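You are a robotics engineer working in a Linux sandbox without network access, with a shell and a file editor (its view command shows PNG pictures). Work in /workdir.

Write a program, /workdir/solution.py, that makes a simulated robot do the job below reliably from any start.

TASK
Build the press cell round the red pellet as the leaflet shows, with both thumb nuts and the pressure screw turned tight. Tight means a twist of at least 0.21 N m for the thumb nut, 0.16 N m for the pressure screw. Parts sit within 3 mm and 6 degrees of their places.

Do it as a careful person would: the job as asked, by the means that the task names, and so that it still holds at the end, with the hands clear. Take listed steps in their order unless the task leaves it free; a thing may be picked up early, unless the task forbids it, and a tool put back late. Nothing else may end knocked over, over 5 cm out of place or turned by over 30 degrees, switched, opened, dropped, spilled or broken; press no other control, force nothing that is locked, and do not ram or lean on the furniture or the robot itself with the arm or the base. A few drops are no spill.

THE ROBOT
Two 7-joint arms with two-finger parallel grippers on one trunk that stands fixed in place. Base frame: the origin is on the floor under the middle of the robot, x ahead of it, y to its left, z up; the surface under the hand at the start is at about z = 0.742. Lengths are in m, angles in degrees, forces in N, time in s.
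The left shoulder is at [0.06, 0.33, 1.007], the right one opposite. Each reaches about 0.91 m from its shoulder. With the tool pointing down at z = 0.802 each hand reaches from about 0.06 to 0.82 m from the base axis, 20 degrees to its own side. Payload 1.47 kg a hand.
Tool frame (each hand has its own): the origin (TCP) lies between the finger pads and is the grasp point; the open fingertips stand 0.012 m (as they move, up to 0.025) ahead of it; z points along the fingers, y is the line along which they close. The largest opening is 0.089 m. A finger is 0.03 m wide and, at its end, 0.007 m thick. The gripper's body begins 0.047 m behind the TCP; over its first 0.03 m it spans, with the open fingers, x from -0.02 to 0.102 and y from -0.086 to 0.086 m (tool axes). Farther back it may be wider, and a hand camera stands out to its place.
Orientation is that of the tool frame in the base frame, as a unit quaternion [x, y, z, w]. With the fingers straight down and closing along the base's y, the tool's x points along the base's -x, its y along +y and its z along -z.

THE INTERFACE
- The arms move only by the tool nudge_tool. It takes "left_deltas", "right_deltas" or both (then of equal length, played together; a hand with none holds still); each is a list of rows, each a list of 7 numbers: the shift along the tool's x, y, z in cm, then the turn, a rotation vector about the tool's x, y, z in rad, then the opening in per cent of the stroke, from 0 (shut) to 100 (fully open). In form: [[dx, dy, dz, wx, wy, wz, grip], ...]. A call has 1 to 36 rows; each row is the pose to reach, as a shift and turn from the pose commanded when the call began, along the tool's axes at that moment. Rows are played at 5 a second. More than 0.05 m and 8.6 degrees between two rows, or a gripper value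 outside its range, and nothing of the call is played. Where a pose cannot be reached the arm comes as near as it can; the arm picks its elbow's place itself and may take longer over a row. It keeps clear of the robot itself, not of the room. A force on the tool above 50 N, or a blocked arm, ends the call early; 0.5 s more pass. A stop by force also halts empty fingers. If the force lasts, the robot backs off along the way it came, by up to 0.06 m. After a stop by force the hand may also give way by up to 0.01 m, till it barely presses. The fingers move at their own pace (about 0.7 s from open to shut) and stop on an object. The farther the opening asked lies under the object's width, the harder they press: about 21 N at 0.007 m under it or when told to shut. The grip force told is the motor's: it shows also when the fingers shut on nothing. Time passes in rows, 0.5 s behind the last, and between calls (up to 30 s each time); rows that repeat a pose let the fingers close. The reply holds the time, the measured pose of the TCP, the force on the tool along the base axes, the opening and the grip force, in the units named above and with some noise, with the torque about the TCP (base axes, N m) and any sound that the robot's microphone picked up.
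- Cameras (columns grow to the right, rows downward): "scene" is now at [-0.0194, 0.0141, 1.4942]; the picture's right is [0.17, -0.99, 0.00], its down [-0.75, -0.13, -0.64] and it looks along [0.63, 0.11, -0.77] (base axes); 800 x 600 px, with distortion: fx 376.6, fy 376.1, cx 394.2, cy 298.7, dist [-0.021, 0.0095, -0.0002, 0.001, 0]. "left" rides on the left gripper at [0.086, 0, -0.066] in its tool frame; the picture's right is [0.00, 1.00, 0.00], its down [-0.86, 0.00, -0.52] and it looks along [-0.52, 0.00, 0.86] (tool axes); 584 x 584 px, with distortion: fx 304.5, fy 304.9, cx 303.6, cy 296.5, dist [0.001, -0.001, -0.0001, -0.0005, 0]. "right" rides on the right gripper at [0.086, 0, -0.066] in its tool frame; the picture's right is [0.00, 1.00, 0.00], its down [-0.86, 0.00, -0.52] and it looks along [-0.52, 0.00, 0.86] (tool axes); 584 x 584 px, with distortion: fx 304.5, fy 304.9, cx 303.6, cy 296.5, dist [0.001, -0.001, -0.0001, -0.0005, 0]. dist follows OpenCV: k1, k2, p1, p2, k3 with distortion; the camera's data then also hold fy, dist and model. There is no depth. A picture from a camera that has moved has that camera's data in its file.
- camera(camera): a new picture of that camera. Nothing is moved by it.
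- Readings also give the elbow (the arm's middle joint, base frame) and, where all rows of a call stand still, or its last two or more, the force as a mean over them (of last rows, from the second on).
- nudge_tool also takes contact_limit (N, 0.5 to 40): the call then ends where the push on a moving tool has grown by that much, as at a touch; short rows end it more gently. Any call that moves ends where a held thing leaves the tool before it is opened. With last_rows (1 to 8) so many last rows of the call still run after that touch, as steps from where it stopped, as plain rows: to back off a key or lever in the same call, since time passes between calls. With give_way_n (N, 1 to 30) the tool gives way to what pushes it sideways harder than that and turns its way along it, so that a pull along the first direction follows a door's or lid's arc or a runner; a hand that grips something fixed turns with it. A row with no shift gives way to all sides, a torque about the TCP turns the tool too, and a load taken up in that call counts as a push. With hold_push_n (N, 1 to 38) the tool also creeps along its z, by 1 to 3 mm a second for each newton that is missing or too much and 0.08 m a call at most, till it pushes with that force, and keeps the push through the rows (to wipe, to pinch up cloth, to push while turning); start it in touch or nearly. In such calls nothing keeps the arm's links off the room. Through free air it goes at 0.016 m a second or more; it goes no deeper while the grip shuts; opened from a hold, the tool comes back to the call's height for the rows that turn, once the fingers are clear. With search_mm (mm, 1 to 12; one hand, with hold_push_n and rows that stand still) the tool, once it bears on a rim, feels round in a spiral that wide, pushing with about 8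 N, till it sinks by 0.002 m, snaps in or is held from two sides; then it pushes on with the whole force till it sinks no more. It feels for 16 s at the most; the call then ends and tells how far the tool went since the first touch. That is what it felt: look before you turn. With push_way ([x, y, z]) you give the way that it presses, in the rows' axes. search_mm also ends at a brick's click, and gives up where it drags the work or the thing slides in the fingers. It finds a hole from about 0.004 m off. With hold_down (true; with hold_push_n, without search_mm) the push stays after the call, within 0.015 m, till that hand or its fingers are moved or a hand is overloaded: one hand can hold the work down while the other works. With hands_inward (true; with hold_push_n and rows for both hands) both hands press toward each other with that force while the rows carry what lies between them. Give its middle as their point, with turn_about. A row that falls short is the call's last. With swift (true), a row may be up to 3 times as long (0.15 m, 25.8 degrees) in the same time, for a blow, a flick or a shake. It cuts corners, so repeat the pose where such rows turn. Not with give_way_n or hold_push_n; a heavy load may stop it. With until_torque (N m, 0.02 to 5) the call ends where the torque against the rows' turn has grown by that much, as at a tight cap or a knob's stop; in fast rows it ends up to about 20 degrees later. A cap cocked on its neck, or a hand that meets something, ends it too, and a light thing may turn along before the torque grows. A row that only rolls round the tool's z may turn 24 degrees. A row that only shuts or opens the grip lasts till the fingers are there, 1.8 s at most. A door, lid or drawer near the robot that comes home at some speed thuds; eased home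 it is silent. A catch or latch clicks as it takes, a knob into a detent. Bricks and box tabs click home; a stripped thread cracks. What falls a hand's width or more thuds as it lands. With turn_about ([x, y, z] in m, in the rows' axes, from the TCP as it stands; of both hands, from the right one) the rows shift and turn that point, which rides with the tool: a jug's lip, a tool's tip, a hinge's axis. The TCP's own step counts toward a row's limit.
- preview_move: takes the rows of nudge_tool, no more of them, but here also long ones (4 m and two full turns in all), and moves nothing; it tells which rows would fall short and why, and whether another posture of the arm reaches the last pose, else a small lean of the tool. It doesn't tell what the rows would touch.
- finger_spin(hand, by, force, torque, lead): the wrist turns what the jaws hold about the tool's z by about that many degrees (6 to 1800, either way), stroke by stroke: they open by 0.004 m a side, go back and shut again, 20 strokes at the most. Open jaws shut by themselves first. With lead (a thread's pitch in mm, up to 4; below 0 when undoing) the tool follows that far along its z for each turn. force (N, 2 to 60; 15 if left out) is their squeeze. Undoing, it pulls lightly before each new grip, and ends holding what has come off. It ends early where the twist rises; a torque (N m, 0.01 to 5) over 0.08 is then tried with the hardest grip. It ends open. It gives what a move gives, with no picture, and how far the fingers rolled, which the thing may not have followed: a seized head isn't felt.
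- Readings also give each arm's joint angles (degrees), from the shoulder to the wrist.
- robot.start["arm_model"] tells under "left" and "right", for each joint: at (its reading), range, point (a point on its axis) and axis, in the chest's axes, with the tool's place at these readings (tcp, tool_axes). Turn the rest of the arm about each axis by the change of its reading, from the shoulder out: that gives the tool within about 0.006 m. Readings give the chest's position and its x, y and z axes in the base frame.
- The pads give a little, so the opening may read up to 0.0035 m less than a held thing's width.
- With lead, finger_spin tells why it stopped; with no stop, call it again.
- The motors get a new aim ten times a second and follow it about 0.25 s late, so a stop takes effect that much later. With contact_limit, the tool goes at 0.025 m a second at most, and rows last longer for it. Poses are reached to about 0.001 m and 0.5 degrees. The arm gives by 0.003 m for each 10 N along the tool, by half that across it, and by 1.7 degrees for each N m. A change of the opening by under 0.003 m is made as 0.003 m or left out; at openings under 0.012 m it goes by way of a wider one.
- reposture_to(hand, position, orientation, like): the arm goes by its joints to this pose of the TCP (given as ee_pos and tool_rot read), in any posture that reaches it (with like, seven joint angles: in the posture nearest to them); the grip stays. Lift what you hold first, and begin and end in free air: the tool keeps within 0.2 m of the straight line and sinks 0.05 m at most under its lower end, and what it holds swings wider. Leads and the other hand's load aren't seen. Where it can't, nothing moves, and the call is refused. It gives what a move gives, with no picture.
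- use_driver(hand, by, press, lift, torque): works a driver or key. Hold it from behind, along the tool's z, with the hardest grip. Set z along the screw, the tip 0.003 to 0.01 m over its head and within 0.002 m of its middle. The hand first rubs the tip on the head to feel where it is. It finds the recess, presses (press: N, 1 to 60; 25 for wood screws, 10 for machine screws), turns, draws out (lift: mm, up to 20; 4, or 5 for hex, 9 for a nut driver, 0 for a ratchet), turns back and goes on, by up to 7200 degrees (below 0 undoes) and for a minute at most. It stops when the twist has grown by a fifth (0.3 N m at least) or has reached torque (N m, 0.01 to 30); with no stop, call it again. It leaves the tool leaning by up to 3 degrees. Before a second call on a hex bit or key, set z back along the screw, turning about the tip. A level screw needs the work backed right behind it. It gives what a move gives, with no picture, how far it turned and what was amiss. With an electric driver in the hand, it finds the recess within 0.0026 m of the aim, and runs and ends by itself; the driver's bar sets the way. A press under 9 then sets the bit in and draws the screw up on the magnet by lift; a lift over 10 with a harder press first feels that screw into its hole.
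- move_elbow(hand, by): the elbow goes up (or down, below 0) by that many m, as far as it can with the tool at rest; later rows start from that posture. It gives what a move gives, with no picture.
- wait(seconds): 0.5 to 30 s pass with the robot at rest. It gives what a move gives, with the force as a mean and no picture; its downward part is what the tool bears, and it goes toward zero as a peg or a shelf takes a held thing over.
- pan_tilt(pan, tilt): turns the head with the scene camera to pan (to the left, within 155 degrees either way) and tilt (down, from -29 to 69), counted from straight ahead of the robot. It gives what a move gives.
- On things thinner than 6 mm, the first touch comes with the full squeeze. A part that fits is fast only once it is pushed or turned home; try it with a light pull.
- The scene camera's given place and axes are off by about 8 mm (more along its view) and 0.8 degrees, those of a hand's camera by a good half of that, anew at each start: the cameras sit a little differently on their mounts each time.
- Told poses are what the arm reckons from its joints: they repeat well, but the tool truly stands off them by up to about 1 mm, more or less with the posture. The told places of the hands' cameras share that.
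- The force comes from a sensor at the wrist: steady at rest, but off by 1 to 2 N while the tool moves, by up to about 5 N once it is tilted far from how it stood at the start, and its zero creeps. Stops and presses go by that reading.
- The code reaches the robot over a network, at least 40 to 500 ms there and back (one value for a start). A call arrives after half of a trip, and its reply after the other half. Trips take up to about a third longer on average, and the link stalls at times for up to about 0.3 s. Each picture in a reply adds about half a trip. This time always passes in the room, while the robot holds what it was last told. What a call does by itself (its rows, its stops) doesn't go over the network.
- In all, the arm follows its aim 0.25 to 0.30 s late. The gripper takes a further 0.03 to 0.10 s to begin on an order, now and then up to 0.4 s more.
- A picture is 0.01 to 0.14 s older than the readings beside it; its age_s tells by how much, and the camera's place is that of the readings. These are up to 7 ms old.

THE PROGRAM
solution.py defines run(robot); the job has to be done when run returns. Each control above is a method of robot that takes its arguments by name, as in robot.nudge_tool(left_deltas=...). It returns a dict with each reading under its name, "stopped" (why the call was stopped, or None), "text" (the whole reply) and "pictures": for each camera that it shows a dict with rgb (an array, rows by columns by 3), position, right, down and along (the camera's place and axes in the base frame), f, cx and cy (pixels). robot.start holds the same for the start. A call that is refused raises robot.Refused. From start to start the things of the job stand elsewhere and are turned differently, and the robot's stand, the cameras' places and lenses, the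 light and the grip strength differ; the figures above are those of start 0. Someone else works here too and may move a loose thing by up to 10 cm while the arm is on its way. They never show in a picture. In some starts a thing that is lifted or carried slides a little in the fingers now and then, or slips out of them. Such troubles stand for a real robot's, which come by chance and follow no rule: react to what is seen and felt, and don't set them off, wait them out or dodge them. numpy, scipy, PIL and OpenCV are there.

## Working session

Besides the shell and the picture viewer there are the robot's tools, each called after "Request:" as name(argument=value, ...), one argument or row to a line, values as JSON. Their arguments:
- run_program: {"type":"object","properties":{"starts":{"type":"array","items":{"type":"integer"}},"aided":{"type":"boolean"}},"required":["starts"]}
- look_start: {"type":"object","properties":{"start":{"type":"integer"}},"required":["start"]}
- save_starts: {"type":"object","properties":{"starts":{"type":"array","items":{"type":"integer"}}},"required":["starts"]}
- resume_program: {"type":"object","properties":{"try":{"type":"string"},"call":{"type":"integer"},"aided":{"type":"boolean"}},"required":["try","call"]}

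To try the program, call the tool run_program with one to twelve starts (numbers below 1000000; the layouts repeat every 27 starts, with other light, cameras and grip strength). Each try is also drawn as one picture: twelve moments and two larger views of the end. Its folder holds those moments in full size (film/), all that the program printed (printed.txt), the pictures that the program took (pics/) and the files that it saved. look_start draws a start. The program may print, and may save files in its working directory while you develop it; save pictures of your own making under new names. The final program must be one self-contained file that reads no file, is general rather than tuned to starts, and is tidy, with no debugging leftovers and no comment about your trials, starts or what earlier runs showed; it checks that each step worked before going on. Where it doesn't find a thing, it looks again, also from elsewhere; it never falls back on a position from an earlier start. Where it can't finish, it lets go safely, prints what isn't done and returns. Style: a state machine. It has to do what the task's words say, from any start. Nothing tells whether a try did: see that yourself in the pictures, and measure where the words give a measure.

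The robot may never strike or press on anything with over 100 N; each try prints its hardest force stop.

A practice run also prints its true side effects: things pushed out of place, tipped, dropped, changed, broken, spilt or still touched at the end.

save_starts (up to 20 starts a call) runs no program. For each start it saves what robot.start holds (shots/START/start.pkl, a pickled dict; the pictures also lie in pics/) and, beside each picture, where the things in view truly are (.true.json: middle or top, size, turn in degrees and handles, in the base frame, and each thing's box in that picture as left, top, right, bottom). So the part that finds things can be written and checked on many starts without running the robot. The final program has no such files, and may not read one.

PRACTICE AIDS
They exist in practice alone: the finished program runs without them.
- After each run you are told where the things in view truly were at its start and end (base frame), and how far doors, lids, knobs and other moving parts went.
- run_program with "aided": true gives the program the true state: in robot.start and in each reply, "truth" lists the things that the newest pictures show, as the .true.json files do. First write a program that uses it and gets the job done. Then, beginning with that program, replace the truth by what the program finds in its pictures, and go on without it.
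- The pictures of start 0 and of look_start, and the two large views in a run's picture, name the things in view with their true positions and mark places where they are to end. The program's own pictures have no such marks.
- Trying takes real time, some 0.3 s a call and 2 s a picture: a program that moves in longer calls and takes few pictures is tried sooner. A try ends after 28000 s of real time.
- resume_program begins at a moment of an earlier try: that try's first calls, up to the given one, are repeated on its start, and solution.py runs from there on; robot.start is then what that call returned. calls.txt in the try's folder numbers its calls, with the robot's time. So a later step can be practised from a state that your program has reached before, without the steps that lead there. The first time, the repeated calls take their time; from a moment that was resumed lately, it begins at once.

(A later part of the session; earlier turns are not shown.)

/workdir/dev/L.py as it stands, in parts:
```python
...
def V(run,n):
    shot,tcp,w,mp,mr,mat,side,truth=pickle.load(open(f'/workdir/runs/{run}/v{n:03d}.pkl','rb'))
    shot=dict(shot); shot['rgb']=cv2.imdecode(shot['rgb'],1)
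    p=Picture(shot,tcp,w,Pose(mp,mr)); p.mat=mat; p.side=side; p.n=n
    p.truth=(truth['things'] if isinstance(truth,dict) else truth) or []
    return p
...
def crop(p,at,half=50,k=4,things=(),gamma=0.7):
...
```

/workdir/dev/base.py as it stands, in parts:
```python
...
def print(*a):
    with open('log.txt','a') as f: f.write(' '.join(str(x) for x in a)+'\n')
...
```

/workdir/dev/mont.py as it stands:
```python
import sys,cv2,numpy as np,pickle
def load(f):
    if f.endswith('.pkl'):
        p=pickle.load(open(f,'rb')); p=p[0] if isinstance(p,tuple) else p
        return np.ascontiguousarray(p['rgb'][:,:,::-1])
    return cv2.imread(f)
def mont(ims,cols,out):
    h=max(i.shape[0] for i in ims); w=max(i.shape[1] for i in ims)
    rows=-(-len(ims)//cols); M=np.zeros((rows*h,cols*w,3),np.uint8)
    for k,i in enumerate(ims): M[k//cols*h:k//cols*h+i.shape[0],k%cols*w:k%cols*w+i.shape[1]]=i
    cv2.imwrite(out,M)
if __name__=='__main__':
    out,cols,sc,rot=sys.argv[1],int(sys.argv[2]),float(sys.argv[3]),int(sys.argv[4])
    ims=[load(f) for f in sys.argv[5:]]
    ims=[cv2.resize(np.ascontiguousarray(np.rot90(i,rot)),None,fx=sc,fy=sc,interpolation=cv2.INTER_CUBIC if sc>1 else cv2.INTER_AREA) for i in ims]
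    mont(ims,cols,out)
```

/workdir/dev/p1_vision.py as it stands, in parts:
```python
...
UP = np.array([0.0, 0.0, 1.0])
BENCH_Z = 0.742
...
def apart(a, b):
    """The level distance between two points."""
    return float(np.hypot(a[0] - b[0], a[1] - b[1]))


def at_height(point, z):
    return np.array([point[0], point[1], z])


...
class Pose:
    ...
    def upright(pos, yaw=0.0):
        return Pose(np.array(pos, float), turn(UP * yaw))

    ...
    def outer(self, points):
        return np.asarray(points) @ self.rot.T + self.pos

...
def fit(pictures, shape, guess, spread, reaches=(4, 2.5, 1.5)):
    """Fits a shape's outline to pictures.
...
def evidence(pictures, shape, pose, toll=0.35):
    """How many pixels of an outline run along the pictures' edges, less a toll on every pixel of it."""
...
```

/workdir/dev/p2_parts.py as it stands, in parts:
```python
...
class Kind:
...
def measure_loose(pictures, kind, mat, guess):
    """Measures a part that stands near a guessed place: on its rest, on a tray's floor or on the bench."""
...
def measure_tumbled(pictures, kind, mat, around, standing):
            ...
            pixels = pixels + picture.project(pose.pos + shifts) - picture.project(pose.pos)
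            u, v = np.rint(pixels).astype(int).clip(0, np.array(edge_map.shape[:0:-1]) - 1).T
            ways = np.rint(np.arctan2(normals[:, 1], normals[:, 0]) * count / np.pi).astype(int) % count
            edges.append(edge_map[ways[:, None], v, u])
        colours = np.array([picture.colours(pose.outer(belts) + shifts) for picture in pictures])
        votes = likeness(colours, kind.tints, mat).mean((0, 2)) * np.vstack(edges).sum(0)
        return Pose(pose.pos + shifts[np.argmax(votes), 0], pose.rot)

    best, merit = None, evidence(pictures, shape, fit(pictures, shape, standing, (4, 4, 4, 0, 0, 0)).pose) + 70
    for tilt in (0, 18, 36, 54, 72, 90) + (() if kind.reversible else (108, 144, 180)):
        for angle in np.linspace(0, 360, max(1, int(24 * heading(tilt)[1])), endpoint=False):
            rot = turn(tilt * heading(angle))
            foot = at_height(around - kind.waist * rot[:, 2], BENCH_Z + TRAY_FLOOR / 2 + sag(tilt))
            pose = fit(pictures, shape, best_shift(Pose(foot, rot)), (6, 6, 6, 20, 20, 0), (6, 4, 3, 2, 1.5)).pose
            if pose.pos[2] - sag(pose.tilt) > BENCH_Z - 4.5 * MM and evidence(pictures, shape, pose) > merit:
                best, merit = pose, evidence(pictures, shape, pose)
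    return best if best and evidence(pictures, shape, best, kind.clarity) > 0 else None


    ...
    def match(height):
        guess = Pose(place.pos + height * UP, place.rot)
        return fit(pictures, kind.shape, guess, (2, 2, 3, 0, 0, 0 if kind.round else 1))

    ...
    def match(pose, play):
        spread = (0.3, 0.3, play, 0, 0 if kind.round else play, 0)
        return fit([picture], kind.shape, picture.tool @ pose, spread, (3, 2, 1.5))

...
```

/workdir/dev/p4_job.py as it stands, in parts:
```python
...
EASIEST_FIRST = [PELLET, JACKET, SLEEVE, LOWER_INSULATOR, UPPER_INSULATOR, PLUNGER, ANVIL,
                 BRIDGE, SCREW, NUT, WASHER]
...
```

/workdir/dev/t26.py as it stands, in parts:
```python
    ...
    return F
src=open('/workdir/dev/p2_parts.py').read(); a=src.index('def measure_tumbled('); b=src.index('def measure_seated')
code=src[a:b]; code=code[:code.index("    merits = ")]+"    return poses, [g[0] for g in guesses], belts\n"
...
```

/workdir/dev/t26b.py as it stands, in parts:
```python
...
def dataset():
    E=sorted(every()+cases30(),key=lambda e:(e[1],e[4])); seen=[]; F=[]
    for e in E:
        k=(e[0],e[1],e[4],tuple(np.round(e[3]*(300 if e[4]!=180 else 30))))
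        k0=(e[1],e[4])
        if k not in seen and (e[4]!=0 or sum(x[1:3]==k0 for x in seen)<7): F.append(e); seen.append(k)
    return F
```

```bash
cd /workdir && cat dev/p9_dev.py; cat dev/e_force2.py; cat dev/L.py; cat dev/t28.py; cat dev/tl.sh
```

```text
# ===================== DEV ONLY =====================
import pickle as _pk, sys as _sys, time as _time, traceback as _tb
np.set_printoptions(suppress=True, linewidth=250)
_S = dict(n=0, calls=0, job=None, t=0)
def _log(*a):
    with open('log.txt', 'a') as f: f.write(' '.join(str(x) for x in a) + '\n')
def _mm(v, d=1): return np.round(1000 * np.asarray(v), d)
class _Robot:
    def __init__(s, r): s._r = r; s.start = r.start; s.Refused = r.Refused
    def __getattr__(s, name):
        f = getattr(s._r, name)
        def call(**kw):
            r = f(**kw); _S['calls'] += 1; _S['t'] = r.get('t', _S['t'])
            if 'truth' in r: _S['truth'] = r['truth']
            if name == 'camera': return r
            side = kw.get('hand') or ('left' if 'left_deltas' in kw else 'right')
            rows = kw.get(side + '_deltas'); opts = {k: v for k, v in kw.items() if 'deltas' not in k and k not in ('hand', 'orientation', 'like')}
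            if side + '_ee_pos' not in r: return r
            rot = Rotation.from_quat(r[side + '_tool_rot']).as_matrix(); lean, yaw = lean_and_yaw(rot)
            _log(f"    c{_S['calls']} t{r['t']:.0f} {side[0]} {name if not rows else len(rows)}", opts or '', _mm(r[side + '_ee_pos']), f"yaw{yaw:.1f}", np.round(lean[:2], 1), 'F', r[side + '_contact_force'], 'Mz', r[side + '_ft_torque'][2], 'w', round(1000 * r[side + '_grip_width'], 1), r[side + '_grip_force'], 'j', np.round(r[side + '_joint angles']).astype(int).tolist() if len(rows or []) > 8 or not rows else '', (r['stopped'] or '').split(';')[0].replace('the force on the tool changed by as much as was asked','touch'))
            for l in r['text'].split('\n'):
                if not any(l.startswith(k) for k in ('t:', 'left_', 'right_', 'chest', 'head', 'truth')) and l.strip() and 'joints allow' not in l and 'changed by as much' not in l and 'commanded pose now' not in l: _log('      |', l[:400])
            return r
        return call
_look = Arm.look
def _look2(s):
    cam = s.robot.camera; got = {}
    def spy(**kw):
        r = cam(**kw); got['shot'] = r['pictures'][s.side]; return r
    s.robot.camera = spy
    try: p = _look(s)
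    finally: del s.robot.camera
    _S['n'] += 1; p.n = _S['n']
    shot = dict(got['shot']); shot['rgb'] = cv2.imencode('.png', shot['rgb'])[1]
    _pk.dump((shot, s.pose.pos, s.width, s.mount.pos, s.mount.rot, s.mat, s.side, _S.get('truth')), open(f"v{p.n:03d}.pkl", 'wb'))
    _log(f"    pic {p.n} (c{_S['calls']})")
    return p
Arm.look = _look2
def _name(shape): return next((k.name for k in globals().values() if isinstance(k, Kind) and k.shape is shape), 'other')
_fit = fit
def fit(pictures, shape, guess, spread, *a, **k):
    m = _fit(pictures, shape, guess, spread, *a, **k)
    if _sys._getframe(1).f_code.co_name not in ('spot', 'measure_held', 'match', '<genexpr>'):
        d = guess.inverse() @ m.pose
        _log('  FIT', _name(shape), [p.n for p in pictures], _mm(m.pose.pos), f'yaw{m.pose.yaw:.1f} tilt{m.pose.tilt:.1f}', 'd', _mm(d.pos), np.round(Rotation.from_matrix(d.rot).as_rotvec(degrees=True), 1), f'score {m.score:.2f} share {m.share:.2f}')
    return m
_spot = spot
def spot(picture, kind, *a, **k):
    f = _spot(picture, kind, *a, **k); _log('  SPOT', kind.name, [_mm(p.pos[:2], 0).astype(int).tolist() for p in f]); return f
_cal = calibrate
def calibrate(ps):
    m, q = _cal(ps); _log('  CAL', _mm(m.pos - CAMERA_MOUNT.pos), round(q, 2)); return m, q
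def _wrap(name):
    f = getattr(Job, name)
    def g(s, *a):
        _log(f"{name.upper()} {s.todo[0].kind.name if s.todo else ''} c{_S['calls']} t{_S['t']:.0f}", *a)
        try: _pk.dump(_freeze(s), open(f"s{_S['calls']:04d}_{name}.pkl", 'wb'))
        except Exception as e: _log('freeze failed', e)
        if STOP_AT and (name, len(LEAFLET) - len(s.todo)) == STOP_AT: raise SystemExit
        r = f(s, *a)
        if s.held is not None and name == 'lift': _log('  held', _mm(s.held.pos), np.round(Rotation.from_matrix(s.held.rot @ DOWN).as_rotvec(degrees=True), 1))
        return r
    g.__name__ = name; setattr(Job, name, g)
def _enc(v):
    if isinstance(v, Pose): return {'P': (v.pos, v.rot)}
    if isinstance(v, Step): return {'S': LEAFLET.index(v)}
    if isinstance(v, Kind): return {'K': v.name}
    if isinstance(v, (list, tuple)): return type(v)(_enc(x) for x in v)
    return v
def _dec(v):
    if type(v) is dict and len(v) == 1:
        if 'P' in v: return Pose(*v['P'])
        if 'S' in v: return LEAFLET[v['S']]
        if 'K' in v: return next(k for k in globals().values() if isinstance(k, Kind) and k.name == v['K'])
    if isinstance(v, (list, tuple)): return type(v)(_dec(x) for x in v)
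    return v
def _freeze(j):
    return ({k: _enc(v) for k, v in j.__dict__.items() if k not in ('robot', 'arms', 'visits')}, {s: {k: _enc(getattr(a, k)) for k in ('mount', 'mat', 'opening', 'load')} for s, a in j.arms.items()})
_mh = measure_held
def measure_held(p, kind, held):
    m = _mh(p, kind, held); h = p.tool.inverse() @ m.pose
    tr = _S.get('truth'); tr = (tr['things'] if isinstance(tr, dict) else tr) or []
    tt = [(_mm(p.tool.inner(t['centre']) + [0, 0, t['size'][2] / 2]), t['tilt']) for t in tr if kind.name in t['name'] and np.linalg.norm(t['centre'] - p.tool.pos) < 0.055]
    _log('  HOLD', kind.name, p.n, 'was', _mm(held.pos), 'moved', _mm(h.pos - held.pos), 'lean %.1f->%.1f' % (lean_of(held), lean_of(h)), 'score %.2f' % m.score, 'true', *tt)
    return m
_ms = measure_seated
def measure_seated(ps, kind, place, rise):
    m = _ms(ps, kind, place, rise)
    _log('  SEATED', kind.name, [p.n for p in ps], _mm(m.pose.pos), f'yaw{m.pose.yaw:.1f}', 'miss', _mm(place.inner(m.pose.pos)), f'score {m.score:.2f} share {m.share:.2f}')
    return m
def _true(kind, near):
    tr = _S.get('truth'); tr = (tr['things'] if isinstance(tr, dict) else tr) or []
    c = [t for t in tr if kind.name in t['name']]
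    if not c: return None
    t = min(c, key=lambda t: apart(t['centre'], near)); return _mm(t['centre']).tolist(), t['tilt']
_mt = measure_tumbled
def measure_tumbled(ps, kind, mat, around, standing):
    m = _mt(ps, kind, mat, around, standing)
    if m: _log('  TUMBLED', kind.name, [p.n for p in ps], _mm(m.outer(kind.height / 2 * UP)), f'tilt {m.tilt:.0f} toward {bearing(m.rot[:, 2]):.0f} score {evidence(ps, kind.solid, m):.0f}', 'true', _true(kind, around))
    else: _log('  TUMBLED', kind.name, [p.n for p in ps], _mm(standing.pos), f'tilt 0 toward 0 score 0', 'true', _true(kind, around))
    return m
_ml = measure_loose
def measure_loose(ps, kind, mat, guess):
    m = _ml(ps, kind, mat, guess)
    _log('  LOOSE', kind.name, [p.n for p in ps], _mm(m.pose.pos), f'yaw{m.pose.yaw:.1f} score {m.score:.2f}', 'true', _true(kind, guess.pos))
    return m
_sc = spot_colour
def spot_colour(picture, kind, *a, **k):
    f = _sc(picture, kind, *a, **k); _log('  BLOBS', kind.name, [_mm(p.pos[:2], 0).astype(int).tolist() for p in f]); return f
_ps = pellet_share
def pellet_share(*a):
    v = _ps(*a); _log('  SEATED red pellet share %.2f' % v); return v
_feel = Arm.feel
def _feel2(s, *a, **k):
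    j = _S['job']; inseat = _sys._getframe(1).f_code.co_name == 'seat'
    if inseat: e0 = _mm(j.aim.inner((s.pose @ j.held).pos)[:2])
    r = _feel(s, *a, **k)
    if inseat:
        P = j.aim.inverse() @ s.pose @ j.held
        _log('  TRY', j.step.kind.name, 'off', e0, _mm(P.pos[:2]), 'yaw %.1f tilt %.1f' % (P.yaw, P.tilt), 'touch', r, 'h %.1f' % (1000 * j.height()), 'stop', round(1000 * j.step.stop, 1))
    return r
Arm.feel = _feel2
for _n in STATES:
    if hasattr(Job, _n): _wrap(_n)
def run(robot):
    job = _S['job'] = Job(_Robot(robot)); t0 = _time.process_time()
    if RESUME:
        name, (d, arms) = RESUME[0], _pk.loads(RESUME[1])
        job.__dict__.update({k: _dec(v) for k, v in d.items()})
        for s, a in arms.items(): job.arms[s].__dict__.update({k: _dec(v) for k, v in a.items()})
        job.prepare = getattr(job, name)
    try:
        if EXPERIMENT: EXPERIMENT(job)
        else: job.run()
    except SystemExit: pass
    except Exception: _log(_tb.format_exc()); print(_tb.format_exc()[-600:])
    _log('END', _S['calls'], 'calls', _S['n'], 'pics', 't', _S['t'], 'cpu', round(_time.process_time() - t0))

_carry = Job.carry
_rng = None; _drops = Counter()
PDROP = {LOWER_INSULATOR: .5, ANVIL: .5, SLEEVE: .5, JACKET: .3, PELLET: .4, PLUNGER: .2, UPPER_INSULATOR: .6, BRIDGE: .5, WASHER: .1, NUT: .1, SCREW: .3}
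def carry(s):
    global _rng
    if _rng is None: _rng = np.random.default_rng(int(abs(s.robot.start['left_ee_pos'][0]) * 1e4) + int(abs(s.robot.start['right_ee_pos'][1]) * 1e8))
    kind, arm = s.step.kind, s.arm
    if not _drops[len(s.todo)] and arm.pose.pos[2] < 0.86 and s.aim is None:
        _drops[len(s.todo)] += 1
        if _rng.random() < PDROP[kind]:
            h = _rng.uniform(0.05, 0.12); tilt = _rng.uniform(10, 35) * (0.4 if kind is BRIDGE else 1)
            arm.shift(h * UP); arm.move(arm.pose @ Pose(np.zeros(3), turn([0, tilt, 0])))
            arm.jaws(kind.span + 0.006); arm.move(arm.stance(at_height(arm.pose.pos, 0.935), arm.yaw))
            _log('FORCED drop', kind.name, round(h * 1000), round(tilt))
            raise Slipped
    return _carry(s)
Job.carry = carry
import sys;sys.path.insert(0,'/workdir/dev')
exec(''.join(open(f'/workdir/dev/{f}.py').read() for f in ('p1_vision','p2_parts','p3_arm','p4_job')))
import pickle,time,json,glob,os,re
from mont import mont
np.set_printoptions(suppress=True,linewidth=220,precision=2)
def V(run,n):
    shot,tcp,w,mp,mr,mat,side,truth=pickle.load(open(f'/workdir/runs/{run}/v{n:03d}.pkl','rb'))
    shot=dict(shot); shot['rgb']=cv2.imdecode(shot['rgb'],1)
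    p=Picture(shot,tcp,w,Pose(mp,mr)); p.mat=mat; p.side=side; p.n=n
    p.truth=(truth['things'] if isinstance(truth,dict) else truth) or []
    return p
def mm(v): return np.round(1000*np.asarray(v),1)
def crop(p,at,half=50,k=4,things=(),gamma=0.7):
    u=np.round(p.project(np.array(at))).astype(int)
    im=np.pad(p.rgb,((300,300),(300,300),(0,0)))[u[1]+300-half:u[1]+300+half,u[0]+300-half:u[0]+300+half,::-1]
    im=cv2.resize((255*(im/255.)**gamma).astype(np.uint8),None,fx=k,fy=k,interpolation=cv2.INTER_CUBIC)
    for shape,pose in things:
        pts=pose.outer(shape.outline(pose.inner(p.camera.pos))[0]); pts=pts[p.shows(pts)]
        for q in (p.project(pts)-u+half+0.5)*k-0.5: cv2.circle(im,tuple(np.round(q).astype(int).tolist()),1,(255,0,255),-1)
    return np.ascontiguousarray(im[::-1,::-1])
from t26b import dataset
from t21 import one,Pool,time
if __name__=='__main__':
    F=[e for e in dataset() if '029' not in e[0]]
    t0=time.time(); R=Pool(2).map(one,F,1)
    print(len(F),'cases',sum(r[0] for r in R),'ok',round(time.time()-t0),'s')
    for ok,d in R:
        if not ok: print(*d)
#!/bin/bash
# tl.sh run : the story of the tumbled parts
awk '/^FORCED|^LOST/{on=1} /^CARRY/{if(on&&!skip){print; on=0}} on' runs/$1/log.txt | grep -E "^FORCED|^GRASP_T|^SET_DOWN|TUMBLED|^DISM|^LIFT|^CARRY|^GIVE|force on|blocked|short|Trace|Error" | sed -E 's/^(GRASP_TUMBLED|SET_DOWN|LIFT|DISMISS).* (c[0-9]+) t.*/>\1 \2/; s/^  TUMBLED [a-z ]*\[([0-9]+), [0-9]+\] \[.*\] tilt ([0-9]+) toward (-?[0-9]+) score ([-0-9.]+) true \(?\[?([-0-9]*)(.0)?,? ?([-0-9]*)[^]]*\]?,? ?([0-9]*)\)?/  p\1 tilt \2 (\8 at \5,\7) s\4/' | tr '\n' '@' | sed 's/@>/ >/g' | tr '@' '\n' | cut -c1-${2:-175}
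```

```bash
cd /workdir && cat dev/t21.py dev/t26b.py; grep -n -v "^    c\|FIT other" runs/031_start47/log.txt | sed -n '/FORCED drop red/,/GRASP black/p' | cut -c1-200 | head -90
```

```text
from t5 import *
import L
def dataset():
    E=sorted(every(),key=lambda e:(e[1],e[4])); seen=[]; F=[]
    for e in E:
        k=(e[0],e[1],e[4],tuple(np.round(e[3]*300)))
        if k not in seen: F.append(e)
        seen.append(k)
    return F
def one(e):
    run,name,ns,c,tilt=e; kind=next(k for k in EASIEST_FIRST if k.name==name)
    ps=[V(run,n) for n in ns]; mat=ps[0].mat
    up=measure_loose(ps,kind,mat,Pose.upright(at_height(c,BENCH_Z+kind.rest)))
    m=measure_tumbled(ps,kind,mat,c+[0.004,-0.003,0],up.pose)
    t=min(tilt,180-tilt) if kind.reversible and tilt>=0 else tilt
    f=0 if m is None else (min(m.tilt,180-m.tilt) if kind.reversible else m.tilt)
    ok=(f<=8 if t<=8 else abs(f-t)<=10 and apart(m.outer(kind.height/2*UP),c)<0.004 if m else False)
    return ok,(run,name[-7:],ns[0],'true',t,'found %.0f'%f,'ev %.0f'%(evidence(ps,kind.solid,m) if m else 0),'up %.2f'%up.score)
if __name__=='__main__':
    F=dataset()
    if len(sys.argv)>1: F=[e for e in F if e[4]>8]
    t0=time.time(); R=Pool(2).map(one,F,1)
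    print(len(F),'cases',sum(r[0] for r in R),'ok',round(time.time()-t0),'s')
    for ok,d in R:
        if not ok: print(*d)
from t5 import *
import L
def cases30():
    out=[]
    for f in sorted(glob.glob('/workdir/runs/030*/log.txt')):
        for l in open(f):
            m=re.match(r'  TUMBLED (.*) \[(\d+), (\d+)\] \[(.*?)\] tilt (\d+).*true (.*)',l)
            if m:
                c=np.array([float(x) for x in m.group(4).split()])/1000
                tr=eval(m.group(6)); ok=tr and apart(np.array(tr[0])/1000,c)<0.025
                if not tr and 'black' in l: continue
                out.append((f.split('/')[3],m.group(1),[int(m.group(2)),int(m.group(3))],np.array(tr[0])/1000 if ok else c,tr[1] if ok else -1))
    return out
def dataset():
    E=sorted(every()+cases30(),key=lambda e:(e[1],e[4])); seen=[]; F=[]
    for e in E:
        k=(e[0],e[1],e[4],tuple(np.round(e[3]*(300 if e[4]!=180 else 30))))
        k0=(e[1],e[4])
        if k not in seen and (e[4]!=0 or sum(x[1:3]==k0 for x in seen)<7): F.append(e); seen.append(k)
    return F
316:FORCED drop red pellet 89 25
317:LOST red pellet c196 t323
320:FIND_PART red pellet c198 t329
322:    pic 54 (c200)
323:  SPOT red pellet [[745, 285]]
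324:  BLOBS red pellet [[748, 286]]
325:  SPOT black insulator [[628, 374]]
326:  SPOT brass plunger [[740, 239]]
327:GRASP red pellet c200 t330
330:    pic 55 (c203)
332:    pic 56 (c205)
333:  LOOSE red pellet [55, 56] [745.3 285.5 745.7] yaw0.0 score 0.43 true ([746.0, 286.0, 752.0], 90)
422:  TUMBLED red pellet [55, 56] [745.3 285.5 745.7] tilt 0 toward 0 score 0 true ([746.0, 286.0, 752.0], 90)
434:FIND_PART red pellet c216 t359
437:    pic 57 (c219)
438:  SPOT red pellet [[746, 285]]
439:  BLOBS red pellet [[748, 286]]
440:  SPOT black insulator [[629, 374]]
441:  SPOT brass plunger [[741, 239]]
442:GRASP red pellet c219 t362
445:    pic 58 (c222)
447:    pic 59 (c224)
448:  LOOSE red pellet [58, 59] [745.8 285.6 745.7] yaw0.0 score 0.41 true ([746.0, 286.0, 752.0], 90)
537:  TUMBLED red pellet [58, 59] [745.8 285.6 745.7] tilt 0 toward 0 score 0 true ([746.0, 286.0, 752.0], 90)
547:LIFT red pellet c233 t385
548:    pic 60 (c234)
549:  HOLD red pellet 60 was [ 0.6  0.  29. ] moved [-0.  -0.2 -0.7] lean 0.4->0.4 score 0.17 true (array([ 0.2,  0.4, 27.7]), 90)
551:  held [ 0.6  0.  29. ] [0.  0.4 0. ]
552:CARRY red pellet c235 t387
555:    pic 61 (c238)
556:  HOLD red pellet 61 was [ 0.6  0.  29. ] moved [-0. -0. -1.] lean 0.4->0.4 score 0.09 true (array([-0.2, -0.4, 27.5]), 90)
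557:  FIT frame [61] [488.8  47.  741.4] yaw-149.1 tilt0.0 d [-0.1 -0.  -0.6] [ 0.   0.  -0.1] score 0.83 share 0.84
559:    pic 62 (c240)
561:    pic 63 (c242)
562:  HOLD red pellet 63 was [ 0.6  0.  29. ] moved [-0.  -0.  -0.9] lean 0.4->0.4 score 0.09 true (array([-0.4,  0. , 27.1]), 90)
563:  FIT frame [62, 63] [488.7  47.  740.9] yaw-148.9 tilt0.0 d [ 0.1 -0.  -1.1] [0.  0.  0.2] score 0.66 share 0.97
564:  FIT beige sleeve [62, 63] [488.8  46.4 774.3] yaw-148.9 tilt0.0 d [0.2 0.2 0.2] [0. 0. 0.] score 0.90 share 0.60
565:SEAT red pellet c242 t400
568:  TRY red pellet off [0.1 0.4] [ 0.3 -0.4] yaw 0.0 tilt 0.2 touch True h 63.1 stop 63.5
569:CENTRE red pellet c244 t404
570:RELEASE red pellet c244 t404
573:INSPECT red pellet c246 t407
575:    pic 64 (c248)
577:    pic 65 (c250)
578:  FIT frame [64, 65] [488.8  46.8 741. ] yaw-148.9 tilt0.0 d [-0.   0.3 -1. ] [0.  0.  0.1] score 0.68 share 0.98
579:  SEATED red pellet share 0.95
580:FIND_PART brass plunger c250 t413
583:    pic 66 (c253)
584:  SPOT black insulator [[629, 374]]
585:  SPOT brass plunger [[740, 240]]
586:  BLOBS brass plunger [[742, 245]]
587:GRASP brass plunger c253 t418
589:    pic 67 (c255)
591:    pic 68 (c257)
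592:  LOOSE brass plunger [67, 68] [740.7 239.4 745.7] yaw0.0 score 0.70 true ([741.0, 240.0, 761.0], 0)
593:  SPOT thumb nut []
719:  TUMBLED brass plunger [67, 68] [740.7 239.4 745.7] tilt 0 toward 0 score 0 true ([741.0, 240.0, 761.0], 0)
728:LIFT brass plunger c265 t440
729:    pic 69 (c266)
730:  HOLD brass plunger 69 was [-0.7  0.  42.6] moved [ 0.1  0.  -0.3] lean -0.2->-0.2 score 0.31 true (array([-1.3, -0.1, 41.8]), 0)
732:  held [-0.7  0.  42.6] [ 0.  -0.2  0. ]
733:CARRY brass plunger c267 t442
736:    pic 70 (c270)
737:  HOLD brass plunger 70 was [-0.6  0.  42.3] moved [ 0.1 -0.1 -0. ] lean -0.2->-0.2 score 0.66 true (array([-0.6,  0.3, 41.8]), 1)
738:  FIT frame [70] [488.9  46.7 741.4] yaw-149.0 tilt0.0 d [-0.   0.2 -0.6] [ 0.   0.  -0.1] score 0.85 share 0.79
740:    pic 71 (c272)
742:    pic 72 (c274)
743:  HOLD brass plunger 72 was [-0.6  0.  42.3] moved [ 0.1 -0.1 -0. ] lean -0.2->-0.2 score 0.67 true (array([-1.2, -1.1, 40.9]), 0)
744:  FIT frame [71, 72] [488.8  46.8 741. ] yaw-148.9 tilt0.0 d [-0.  -0.2 -1. ] [0.  0.  0.1] score 0.73 share 0.68
745:  FIT beige sleeve [71, 72] [488.7  46.6 774.1] yaw-148.9 tilt0.0 d [ 0.3 -0.3 -0.1] [0. 0. 0.] score 0.63 share 0.60
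746:SEAT brass plunger c274 t453
751:  TRY brass plunger off [0.1 0.1] [0.4 0.9] yaw -0.5 tilt 0.1 touch True h 70.4 stop 57.5
753:    pic 73 (c280)
754:  HOLD brass plunger 73 was [-0.6  0.  42.3] moved [ 0.1  0.  -0.1] lean -0.2->-0.2 score 0.56 true (array([-0.8,  0.3, 41.3]), 0)
759:  TRY brass plunger off [-1.1  0.3] [-1.2 -0. ] yaw 0.0 tilt 0.4 touch True h 69.8 stop 57.5
761:    pic 74 (c286)
762:  HOLD brass plunger 74 was [-0.6  0.  42.3] moved [ 0.1 -0.  -0.1] lean -0.2->-0.2 score 0.56 true (array([-1.2,  0.2, 41.7]), 0)
767:  TRY brass plunger off [ 0.2 -0.2] [ 0.1 -0.7] yaw 0.1 tilt 0.1 touch True h 69.3 stop 57.5
769:    pic 75 (c292)
770:  HOLD brass plunger 75 was [-0.6  0.  42.3] moved [ 0.1  0.  -0.1] lean -0.2->-0.2 score 0.50 true (array([-0.9,  0.5, 42.1]), 0)
774:  TRY brass plunger off [0.6 0.7] [0.5 0.3] yaw 0.1 tilt 0.5 touch True h 69.3 stop 57.5
776:    pic 76 (c297)
777:  HOLD brass plunger 76 was [-0.6  0.  42.3] moved [ 0.1  0.  -0.1] lean -0.2->-0.2 score 0.57 true (array([-0.7, -0.2, 42.1]), 0)
781:  TRY brass plunger off [-0.6 -0.2] [-0.5 -0.6] yaw 0.1 tilt 0.5 touch True h 69.1 stop 57.5
783:    pic 77 (c302)
784:  HOLD brass plunger 77 was [-0.6  0.  42.3] moved [ 0.1  0.  -0.1] lean -0.2->-0.2 score 0.51 true (array([-0.9, -0.5, 42. ]), 1)
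787:  TRY brass plunger off [ 0.7 -0.1] [ 0.7 -0.5] yaw 0.1 tilt 0.1 touch True h 68.8 stop 57.5
789:    pic 78 (c306)
790:  HOLD brass plunger 78 was [-0.6  0.  42.3] moved [ 0.1 -0.  -0.1] lean -0.2->-0.2 score 0.50 true (array([-0.8, -0.4, 41.9]), 0)
795:  TRY brass plunger off [-0.2  0.9] [-0.3  0.5] yaw 0.2 tilt 0.5 touch True h 68.6 stop 57.5
```

```bash
cd /workdir/dev && cat > t30.py <<'E'
from L import *
run='031_start47'
ims=[]
for n in (55,56,58,59):
    p=V(run,n)
    t=[t for t in p.truth if 'red' in t['name']]
    print(n,t)
    ims.append(crop(p,t[0]['centre'],40,5))
cv2.imwrite('/tmp/a.png',np.hstack(ims))
E
python3 t30.py
```

```text
55 [{'name': 'red pellet', 'centre': [0.746, 0.286, 0.752], 'size': [0.013, 0.013, 0.01], 'yaw': -100.0, 'tilt': 90, 'foot_top_z': [0.745, 0.76]}]
56 [{'name': 'red pellet', 'centre': [0.746, 0.286, 0.752], 'size': [0.013, 0.013, 0.01], 'yaw': -100.0, 'tilt': 90, 'foot_top_z': [0.745, 0.76]}]
58 [{'name': 'red pellet', 'centre': [0.746, 0.286, 0.752], 'size': [0.013, 0.013, 0.01], 'yaw': -97.0, 'tilt': 90, 'foot_top_z': [0.745, 0.76]}]
59 [{'name': 'red pellet', 'centre': [0.746, 0.286, 0.752], 'size': [0.013, 0.013, 0.01], 'yaw': -97.0, 'tilt': 90, 'foot_top_z': [0.745, 0.76]}]
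```

View /tmp/a.png

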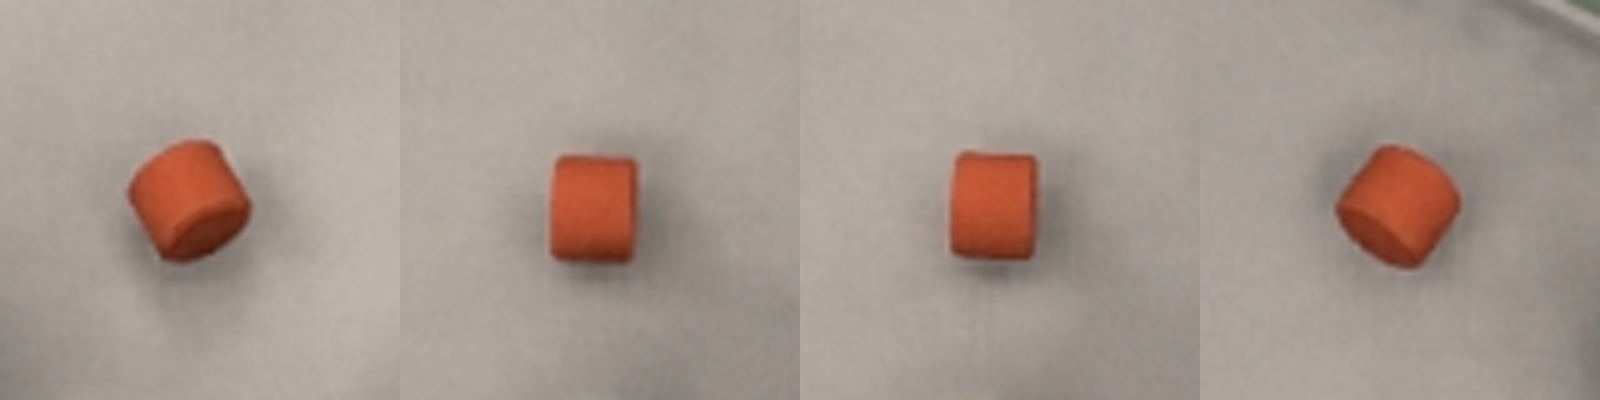

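```bash
cd /workdir/dev && cat t5.py | head -40; cat > t31.py <<'E'
from t5 import *
import L, inspect
src=open('/workdir/dev/p2_parts.py').read()
f=src[src.index('def measure_tumbled'):src.index('def measure_seated')]
f=f.replace('def measure_tumbled','def mt2').replace("best, merit = None, evidence(pictures, shape, fit(pictures, shape, standing, (4, 4, 4, 0, 0, 0)).pose) + 70","best, merit = None, -1e9; up = evidence(pictures, shape, fit(pictures, shape, standing, (4, 4, 4, 0, 0, 0)).pose)")
f=f.replace("return best if best and evidence(pictures, shape, best, kind.clarity) > 0 else None","return best, merit, up, evidence(pictures, shape, best, kind.clarity), evidence(pictures, shape, best, 0)-evidence(pictures, shape, best, 1)")
exec(f,L.__dict__); mt2=L.mt2
def cases(pat):
    out=[]
    for f in sorted(glob.glob(f'/workdir/runs/{pat}/log.txt')):
        for l in open(f):
            m=re.match(r'  TUMBLED (.*) \[(\d+), (\d+)\] \[(.*?)\] tilt (\d+).*true (.*)',l)
            if m:
                c=np.array([float(x) for x in m.group(4).split()])/1000
                tr=eval(m.group(6)); ok=tr and apart(np.array(tr[0])/1000,c)<0.025
                if not tr: continue
                out.append((f.split('/')[3],m.group(1),[int(m.group(2)),int(m.group(3))],np.array(tr[0])/1000 if ok else c,tr[1] if ok else -1))
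    return out
def one(e):
    run,name,ns,c,tilt=e; kind=next(k for k in EASIEST_FIRST if k.name==name)
    ps=[V(run,n) for n in ns]; mat=ps[0].mat
    up=measure_loose(ps,kind,mat,Pose.upright(at_height(c,BENCH_Z+kind.rest)))
    b,merit,u,cl,px=mt2(ps,kind,mat,c+[0.004,-0.003,0],up.pose)
    return (run,name,ns[0],tilt,round(b.tilt),round(merit),round(u),round(cl),round(px),round(up.score,2),round(1000*apart(b.outer(kind.height/2*UP),c)))
if __name__=='__main__':
    from t26b import dataset
    F=[e for e in dataset() if '029' not in e[0]]+cases('031*')
    R=Pool(2).map(one,F,1)
    pickle.dump(R,open('/tmp/t31.pkl','wb'))
    for r in R:
        if 'pellet' in r[1]: print(*r)
E
nproc; timeout 570 python3 t31.py
```

```text
from t4 import *
from multiprocessing import Pool
cv2.setNumThreads(1)
def every():
    out=[(r,k.name,ns[1:],c,t) for r,k,ns,c,t in cases()]
    for f in sorted(glob.glob('/workdir/runs/02[4-9]*/log.txt')):
        for l in open(f):
            m=re.match(r'  TUMBLED (.*) \[(\d+), (\d+)\] \[(.*?)\] tilt (\d+).*true (.*)',l)
            if m:
                c=np.array([float(x) for x in m.group(4).split()])/1000
                tr=eval(m.group(6)); ok=tr and apart(np.array(tr[0])/1000,c)<0.015
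                if not ok and 'washer' in l: continue
                if '025_start29' in f and int(m.group(2))>86: continue
                out.append((f.split('/')[3],m.group(1),[int(m.group(2)),int(m.group(3))],np.array(tr[0])/1000 if ok else c,tr[1] if ok else -1))
    return out
def one(e):
    run,name,ns,c,tilt=e; kind=next(k for k in EASIEST_FIRST if k.name==name)
    ps=[V(run,n) for n in ns]; mat=ps[0].mat; m=measure_tumbled(ps,kind,mat,c); up=measure_loose(ps,kind,mat,Pose.upright(at_height(c,BENCH_Z+kind.rest)))
    r=rough_score(ps,kind.solid,m.pose); dec=r>0.45 and m.score>up.score+(0 if 14<m.pose.tilt<150 else 0.15) and m.pose.tilt>5
    t=min(tilt,180-tilt) if kind.reversible else tilt
    bad=dec!=(t>5) or (dec and abs(m.pose.tilt-t)>8)
    if bad or (t<=5 and t>=0 and m.pose.tilt>14 and m.score>up.score-0.08) or (t>5 and (r<0.55 or m.score<up.score+0.1)): return ' '.join(map(str,(run,name[-7:],ns[0],'true',tilt,'found %.0f'%m.pose.tilt,'%.2f/%.2f rough %.2f'%(m.score,up.score,r),'TUMBLED' if dec else '', 'WRONG' if bad else '')))
if __name__=='__main__':
    E=sorted(every(),key=lambda e:(e[1],e[4])); print(len(E))
    for l in Pool(2).imap(one,E):
        if l: print(l)
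2
```

```bash
cd /workdir/dev && (nohup python3 t31.py > /tmp/t31.out 2>&1 &) ; sleep 575; cat /tmp/t31.out
```

```text
(no output)
```

```bash
for i in $(seq 57); do if pgrep -f t31.py >/dev/null; then sleep 10; fi; done; cat /tmp/t31.out; pgrep -fa t31.py
```

```text
023_start3 red pellet 46 0 4 121 118 100 212 0.85 1
023_start8 red pellet 50 0 2 127 125 105 219 0.86 0
023_start11 red pellet 46 0 2 122 121 100 217 0.84 1
023_start16 red pellet 46 0 2 116 115 95 206 0.83 0
027_start33 red pellet 60 0 2 117 116 97 208 0.83 1
030_start34 red pellet 56 0 2 116 116 95 216 0.83 0
030_start36 red pellet 60 0 2 117 115 94 222 0.8 0
031_start42 red pellet 68 0 3 118 117 97 210 0.85 1
031_start42 red pellet 71 0 1 120 120 99 208 0.86 0
031_start43 red pellet 55 0 2 129 126 106 225 0.85 0
031_start44 red pellet 60 0 3 116 115 94 218 0.82 1
031_start44 red pellet 64 180 3 114 113 93 211 0.81 0
031_start45 red pellet 56 0 0 119 118 98 207 0.85 1
031_start46 red pellet 55 0 2 113 111 92 212 0.8 0
031_start46 red pellet 59 0 2 113 113 92 211 0.82 1
031_start47 red pellet 55 90 87 91 56 72 186 0.43 1
031_start47 red pellet 58 90 91 78 58 60 182 0.41 1
```

```bash
cd /workdir/dev && python3 - <<'E'
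import pickle
R=pickle.load(open('/tmp/t31.pkl','rb'))
print(len(R))
rev=('pellet','jacket','washer')
print('--- upright or none, found tilted')
for r in R:
    run,name,n,t,f,m,u,cl,px,s,d=r
    if any(x in name for x in rev): t=min(t,180-t) if t>=0 else t; f=min(f,180-f)
    if t<=8 and f>8 and cl>0: print(*r,'gain',m-u,'%.2f'%((m-u)/px))
print('--- tumbled with small gain')
for r in R:
    run,name,n,t,f,m,u,cl,px,s,d=r
    if any(x in name for x in rev): t=min(t,180-t) if t>=0 else t; f=min(f,180-f)
    if t>8 and (m-u<110 or cl<=0 or abs(f-t)>10): print(*r,'gain',m-u,'%.2f'%((m-u)/px))
E
```

```text
299
--- upright or none, found tilted
023_start8 black insulator 57 0 15 296 295 243 531 0.89 0 gain 1 0.00
023_start16 black insulator 53 0 21 293 286 243 502 0.9 0 gain 7 0.01
024_start26 black insulator 95 0 15 279 262 229 505 0.88 0 gain 17 0.03
025_start27 black insulator 103 0 13 273 256 221 523 0.83 2 gain 17 0.03
025_start28 black insulator 108 0 16 275 261 223 516 0.85 0 gain 14 0.03
024_start27 brass plunger 104 -1 148 142 -210 79 625 -0.24 12 gain 352 0.56
027_start32 brass plunger 82 -1 177 139 -225 79 602 -0.27 7 gain 364 0.60
027_start32 brass plunger 85 -1 143 128 91 67 611 0.4 4 gain 37 0.06
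027_start32 brass plunger 89 -1 141 128 84 65 626 0.41 4 gain 44 0.07
024_start26 pressure screw 188 0 36 242 269 184 581 0.68 13 gain -27 -0.05
025_start28 pressure screw 289 0 34 252 241 195 570 0.66 12 gain 11 0.02
023_start3 washer 81 0 27 273 245 223 504 0.92 1 gain 28 0.06
023_start11 washer 77 0 22 273 229 220 526 0.87 0 gain 44 0.08
023_start16 washer 67 0 17 250 212 201 489 0.87 2 gain 38 0.08
024_start26 washer 114 0 25 291 258 239 518 0.96 2 gain 33 0.06
024_start26 washer 125 0 17 256 233 206 498 0.83 1 gain 23 0.05
024_start26 washer 134 0 22 254 229 205 487 0.75 1 gain 25 0.05
024_start26 washer 138 0 22 280 244 230 505 0.93 2 gain 36 0.07
023_start8 washer 71 180 21 291 249 239 516 0.91 1 gain 42 0.08
025_start27 washer 137 180 13 265 238 219 460 0.95 1 gain 27 0.06
025_start28 washer 141 180 19 219 203 170 486 0.75 0 gain 16 0.03
025_start28 washer 145 180 21 219 197 169 495 0.74 1 gain 22 0.04
027_start31 washer 115 180 21 248 223 196 516 0.74 1 gain 25 0.05
031_start42 black insulator 89 0 20 300 287 249 508 0.89 0 gain 13 0.03
031_start42 black insulator 93 0 20 289 275 239 505 0.87 1 gain 14 0.03
031_start42 washer 115 0 21 244 212 194 499 0.8 0 gain 32 0.06
031_start42 washer 126 0 24 230 214 180 500 0.83 0 gain 16 0.03
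031_start43 black insulator 73 0 13 296 285 242 540 0.88 1 gain 11 0.02
031_start43 washer 100 0 21 203 168 151 519 0.67 2 gain 35 0.07
031_start43 washer 109 0 17 229 204 178 511 0.7 1 gain 25 0.05
031_start44 black insulator 82 0 24 312 278 260 512 0.88 0 gain 34 0.07
031_start44 washer 109 0 13 266 247 219 469 0.96 1 gain 19 0.04
031_start44 washer 118 0 14 243 224 195 484 0.85 1 gain 19 0.04
031_start44 pressure screw 148 0 31 241 248 186 558 0.71 9 gain -7 -0.01
031_start45 washer 96 0 22 248 220 198 503 0.74 1 gain 28 0.06
031_start46 black insulator 77 0 17 275 250 223 513 0.84 1 gain 25 0.05
031_start46 black insulator 81 0 19 280 249 229 516 0.83 0 gain 31 0.06
031_start46 washer 103 0 31 235 197 182 529 0.7 1 gain 38 0.07
031_start46 washer 112 0 16 267 242 219 478 0.93 0 gain 25 0.05
031_start46 washer 116 180 20 261 225 212 491 0.8 1 gain 36 0.07
031_start47 black insulator 131 0 16 297 290 244 540 0.87 1 gain 7 0.01
031_start47 black insulator 177 0 16 297 290 243 535 0.88 1 gain 7 0.01
031_start47 black insulator 223 0 15 296 289 242 542 0.87 1 gain 7 0.01
031_start47 black insulator 269 0 16 293 283 240 535 0.87 1 gain 10 0.02
031_start47 black insulator 315 0 16 297 289 243 539 0.88 1 gain 8 0.01
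031_start47 black insulator 407 0 18 301 290 247 538 0.88 1 gain 11 0.02
031_start47 black insulator 499 0 16 307 292 252 544 0.88 1 gain 15 0.03
031_start47 black insulator 545 0 17 302 290 248 537 0.89 1 gain 12 0.02
031_start47 black insulator 591 0 16 294 286 241 538 0.88 1 gain 8 0.01
--- tumbled with small gain
030_start38 black insulator 170 165 164 214 141 113 1010 0.33 0 gain 73 0.07
025_start28 pressure screw 318 70 52 109 -319 50 596 -0.25 6 gain 428 0.72
023_start11 thumb nut 84 32 1 256 36 197 590 0.15 26 gain 220 0.37
024_start26 washer 118 20 28 275 216 221 539 0.74 2 gain 59 0.11
027_start33 washer 130 20 24 259 195 203 561 0.6 0 gain 64 0.11
027_start33 washer 126 21 25 244 177 188 556 0.53 0 gain 67 0.12
026_start29 washer 115 22 28 319 235 265 535 0.78 0 gain 84 0.16
023_start3 washer 67 27 30 205 175 161 448 0.55 1 gain 30 0.07
030_start34 washer 114 27 26 198 158 154 433 0.45 1 gain 40 0.09
026_start30 washer 109 31 34 279 210 231 483 0.76 0 gain 69 0.14
023_start8 washer 85 158 22 181 154 139 420 0.47 1 gain 27 0.06
031_start47 red pellet 55 90 87 91 56 72 186 0.43 1 gain 35 0.19
031_start47 red pellet 58 90 91 78 58 60 182 0.41 1 gain 20 0.11
```

```bash
cd /workdir && cat runs/02[3-9]*/log.txt runs/03*/log.txt | grep "^  LOOSE" | python3 -c "
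import sys,re,collections,numpy as np
D=collections.defaultdict(list)
for l in sys.stdin:
    m=re.match(r'  LOOSE (.*) \[\d+, \d+\] \[(.*?)\].*score ([-0-9.]+) true (.*)',l)
    if not m: continue
    tr=eval(m.group(4)); c=[float(x) for x in m.group(2).split()]
    if tr is None or (np.hypot(tr[0][0]-c[0],tr[0][1]-c[1])<4 and tr[1] in (0,1,2)): D[m.group(1),tr is None].append(float(m.group(3)))
for k,v in sorted(D.items()): print(k,len(v),np.round(np.sort(v)[:8],2),np.median(v))
"; python3 - <<'E'
import pickle
R=pickle.load(open('/tmp/t31.pkl','rb'))
rev=('pellet','jacket','washer')
print('tumbled with high standing score')
for r in R:
    run,name,n,t,f,m,u,cl,px,s,d=r
    if any(x in name for x in rev): t=min(t,180-t) if t>=0 else t; f=min(f,180-f)
    if t>8 and s>0.5: print(*r,'gain',m-u,'margin',round(200*(s-0.4)))
E
```

```text
('beige sleeve', False) 32 [0.73 0.74 0.76 0.77 0.77 0.77 0.77 0.77] 0.8
('beige sleeve', True) 12 [0.79 0.79 0.79 0.8  0.81 0.81 0.82 0.82] 0.815
('black insulator', False) 38 [0.81 0.81 0.83 0.83 0.83 0.83 0.84 0.84] 0.875
('black insulator', True) 13 [0.56 0.85 0.86 0.86 0.87 0.88 0.88 0.88] 0.88
('blue bridge', False) 25 [0.26 0.87 0.88 0.88 0.89 0.89 0.9  0.91] 0.92
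('blue bridge', True) 12 [0.89 0.9  0.91 0.91 0.92 0.92 0.92 0.93] 0.92
('blue jacket', False) 31 [0.82 0.83 0.83 0.84 0.84 0.85 0.86 0.86] 0.89
('blue jacket', True) 13 [0.88 0.88 0.89 0.89 0.89 0.89 0.9  0.9 ] 0.9
('brass plunger', False) 45 [0.63 0.65 0.66 0.66 0.66 0.67 0.68 0.68] 0.72
('brass plunger', True) 17 [-0.2  -0.16 -0.13 -0.11 -0.03  0.68  0.68  0.69] 0.7
('pressure screw', False) 22 [0.64 0.65 0.66 0.66 0.68 0.69 0.69 0.7 ] 0.705
('pressure screw', True) 35 [0.08 0.12 0.12 0.12 0.12 0.12 0.12 0.12] 0.16
('red pellet', False) 30 [0.79 0.79 0.79 0.8  0.8  0.8  0.81 0.82] 0.83
('red pellet', True) 13 [0.8  0.8  0.81 0.81 0.82 0.82 0.82 0.82] 0.82
('steel anvil', False) 31 [0.34 0.37 0.41 0.48 0.51 0.52 0.52 0.53] 0.6
('steel anvil', True) 12 [0.35 0.44 0.46 0.52 0.53 0.53 0.55 0.57] 0.54
('thumb nut', False) 48 [0.73 0.74 0.74 0.75 0.75 0.76 0.76 0.76] 0.81
('thumb nut', True) 26 [0.77 0.77 0.77 0.78 0.78 0.78 0.78 0.79] 0.8
('washer', False) 68 [0.5  0.67 0.68 0.7  0.7  0.7  0.7  0.71] 0.815
('washer', True) 26 [0.2  0.25 0.69 0.7  0.72 0.73 0.73 0.74] 0.78
('white insulator', False) 32 [0.85 0.85 0.86 0.86 0.86 0.86 0.87 0.87] 0.89
('white insulator', True) 12 [0.87 0.87 0.88 0.89 0.89 0.89 0.9  0.9 ] 0.895
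tumbled with high standing score
030_start36 black insulator 93 180 178 409 269 312 969 0.58 1 gain 140 margin 36
030_start36 black insulator 142 180 177 433 285 337 958 0.61 1 gain 148 margin 42
030_start36 black insulator 151 180 178 445 289 349 961 0.6 1 gain 156 margin 40
030_start36 black insulator 157 180 178 421 279 326 946 0.61 0 gain 142 margin 42
030_start38 black insulator 136 180 177 351 235 259 918 0.55 0 gain 116 margin 30
030_start38 black insulator 143 180 177 368 246 269 982 0.54 0 gain 122 margin 28
026_start29 thumb nut 173 180 179 393 243 314 797 0.67 1 gain 150 margin 54
027_start29 thumb nut 174 180 180 388 242 311 777 0.67 1 gain 146 margin 54
024_start26 washer 118 20 28 275 216 221 539 0.74 2 gain 59 margin 68
027_start33 washer 130 20 24 259 195 203 561 0.6 0 gain 64 margin 40
027_start33 washer 126 21 25 244 177 188 556 0.53 0 gain 67 margin 26
026_start29 washer 115 22 28 319 235 265 535 0.78 0 gain 84 margin 76
023_start3 washer 67 27 30 205 175 161 448 0.55 1 gain 30 margin 30
026_start30 washer 109 31 34 279 210 231 483 0.76 0 gain 69 margin 72
```

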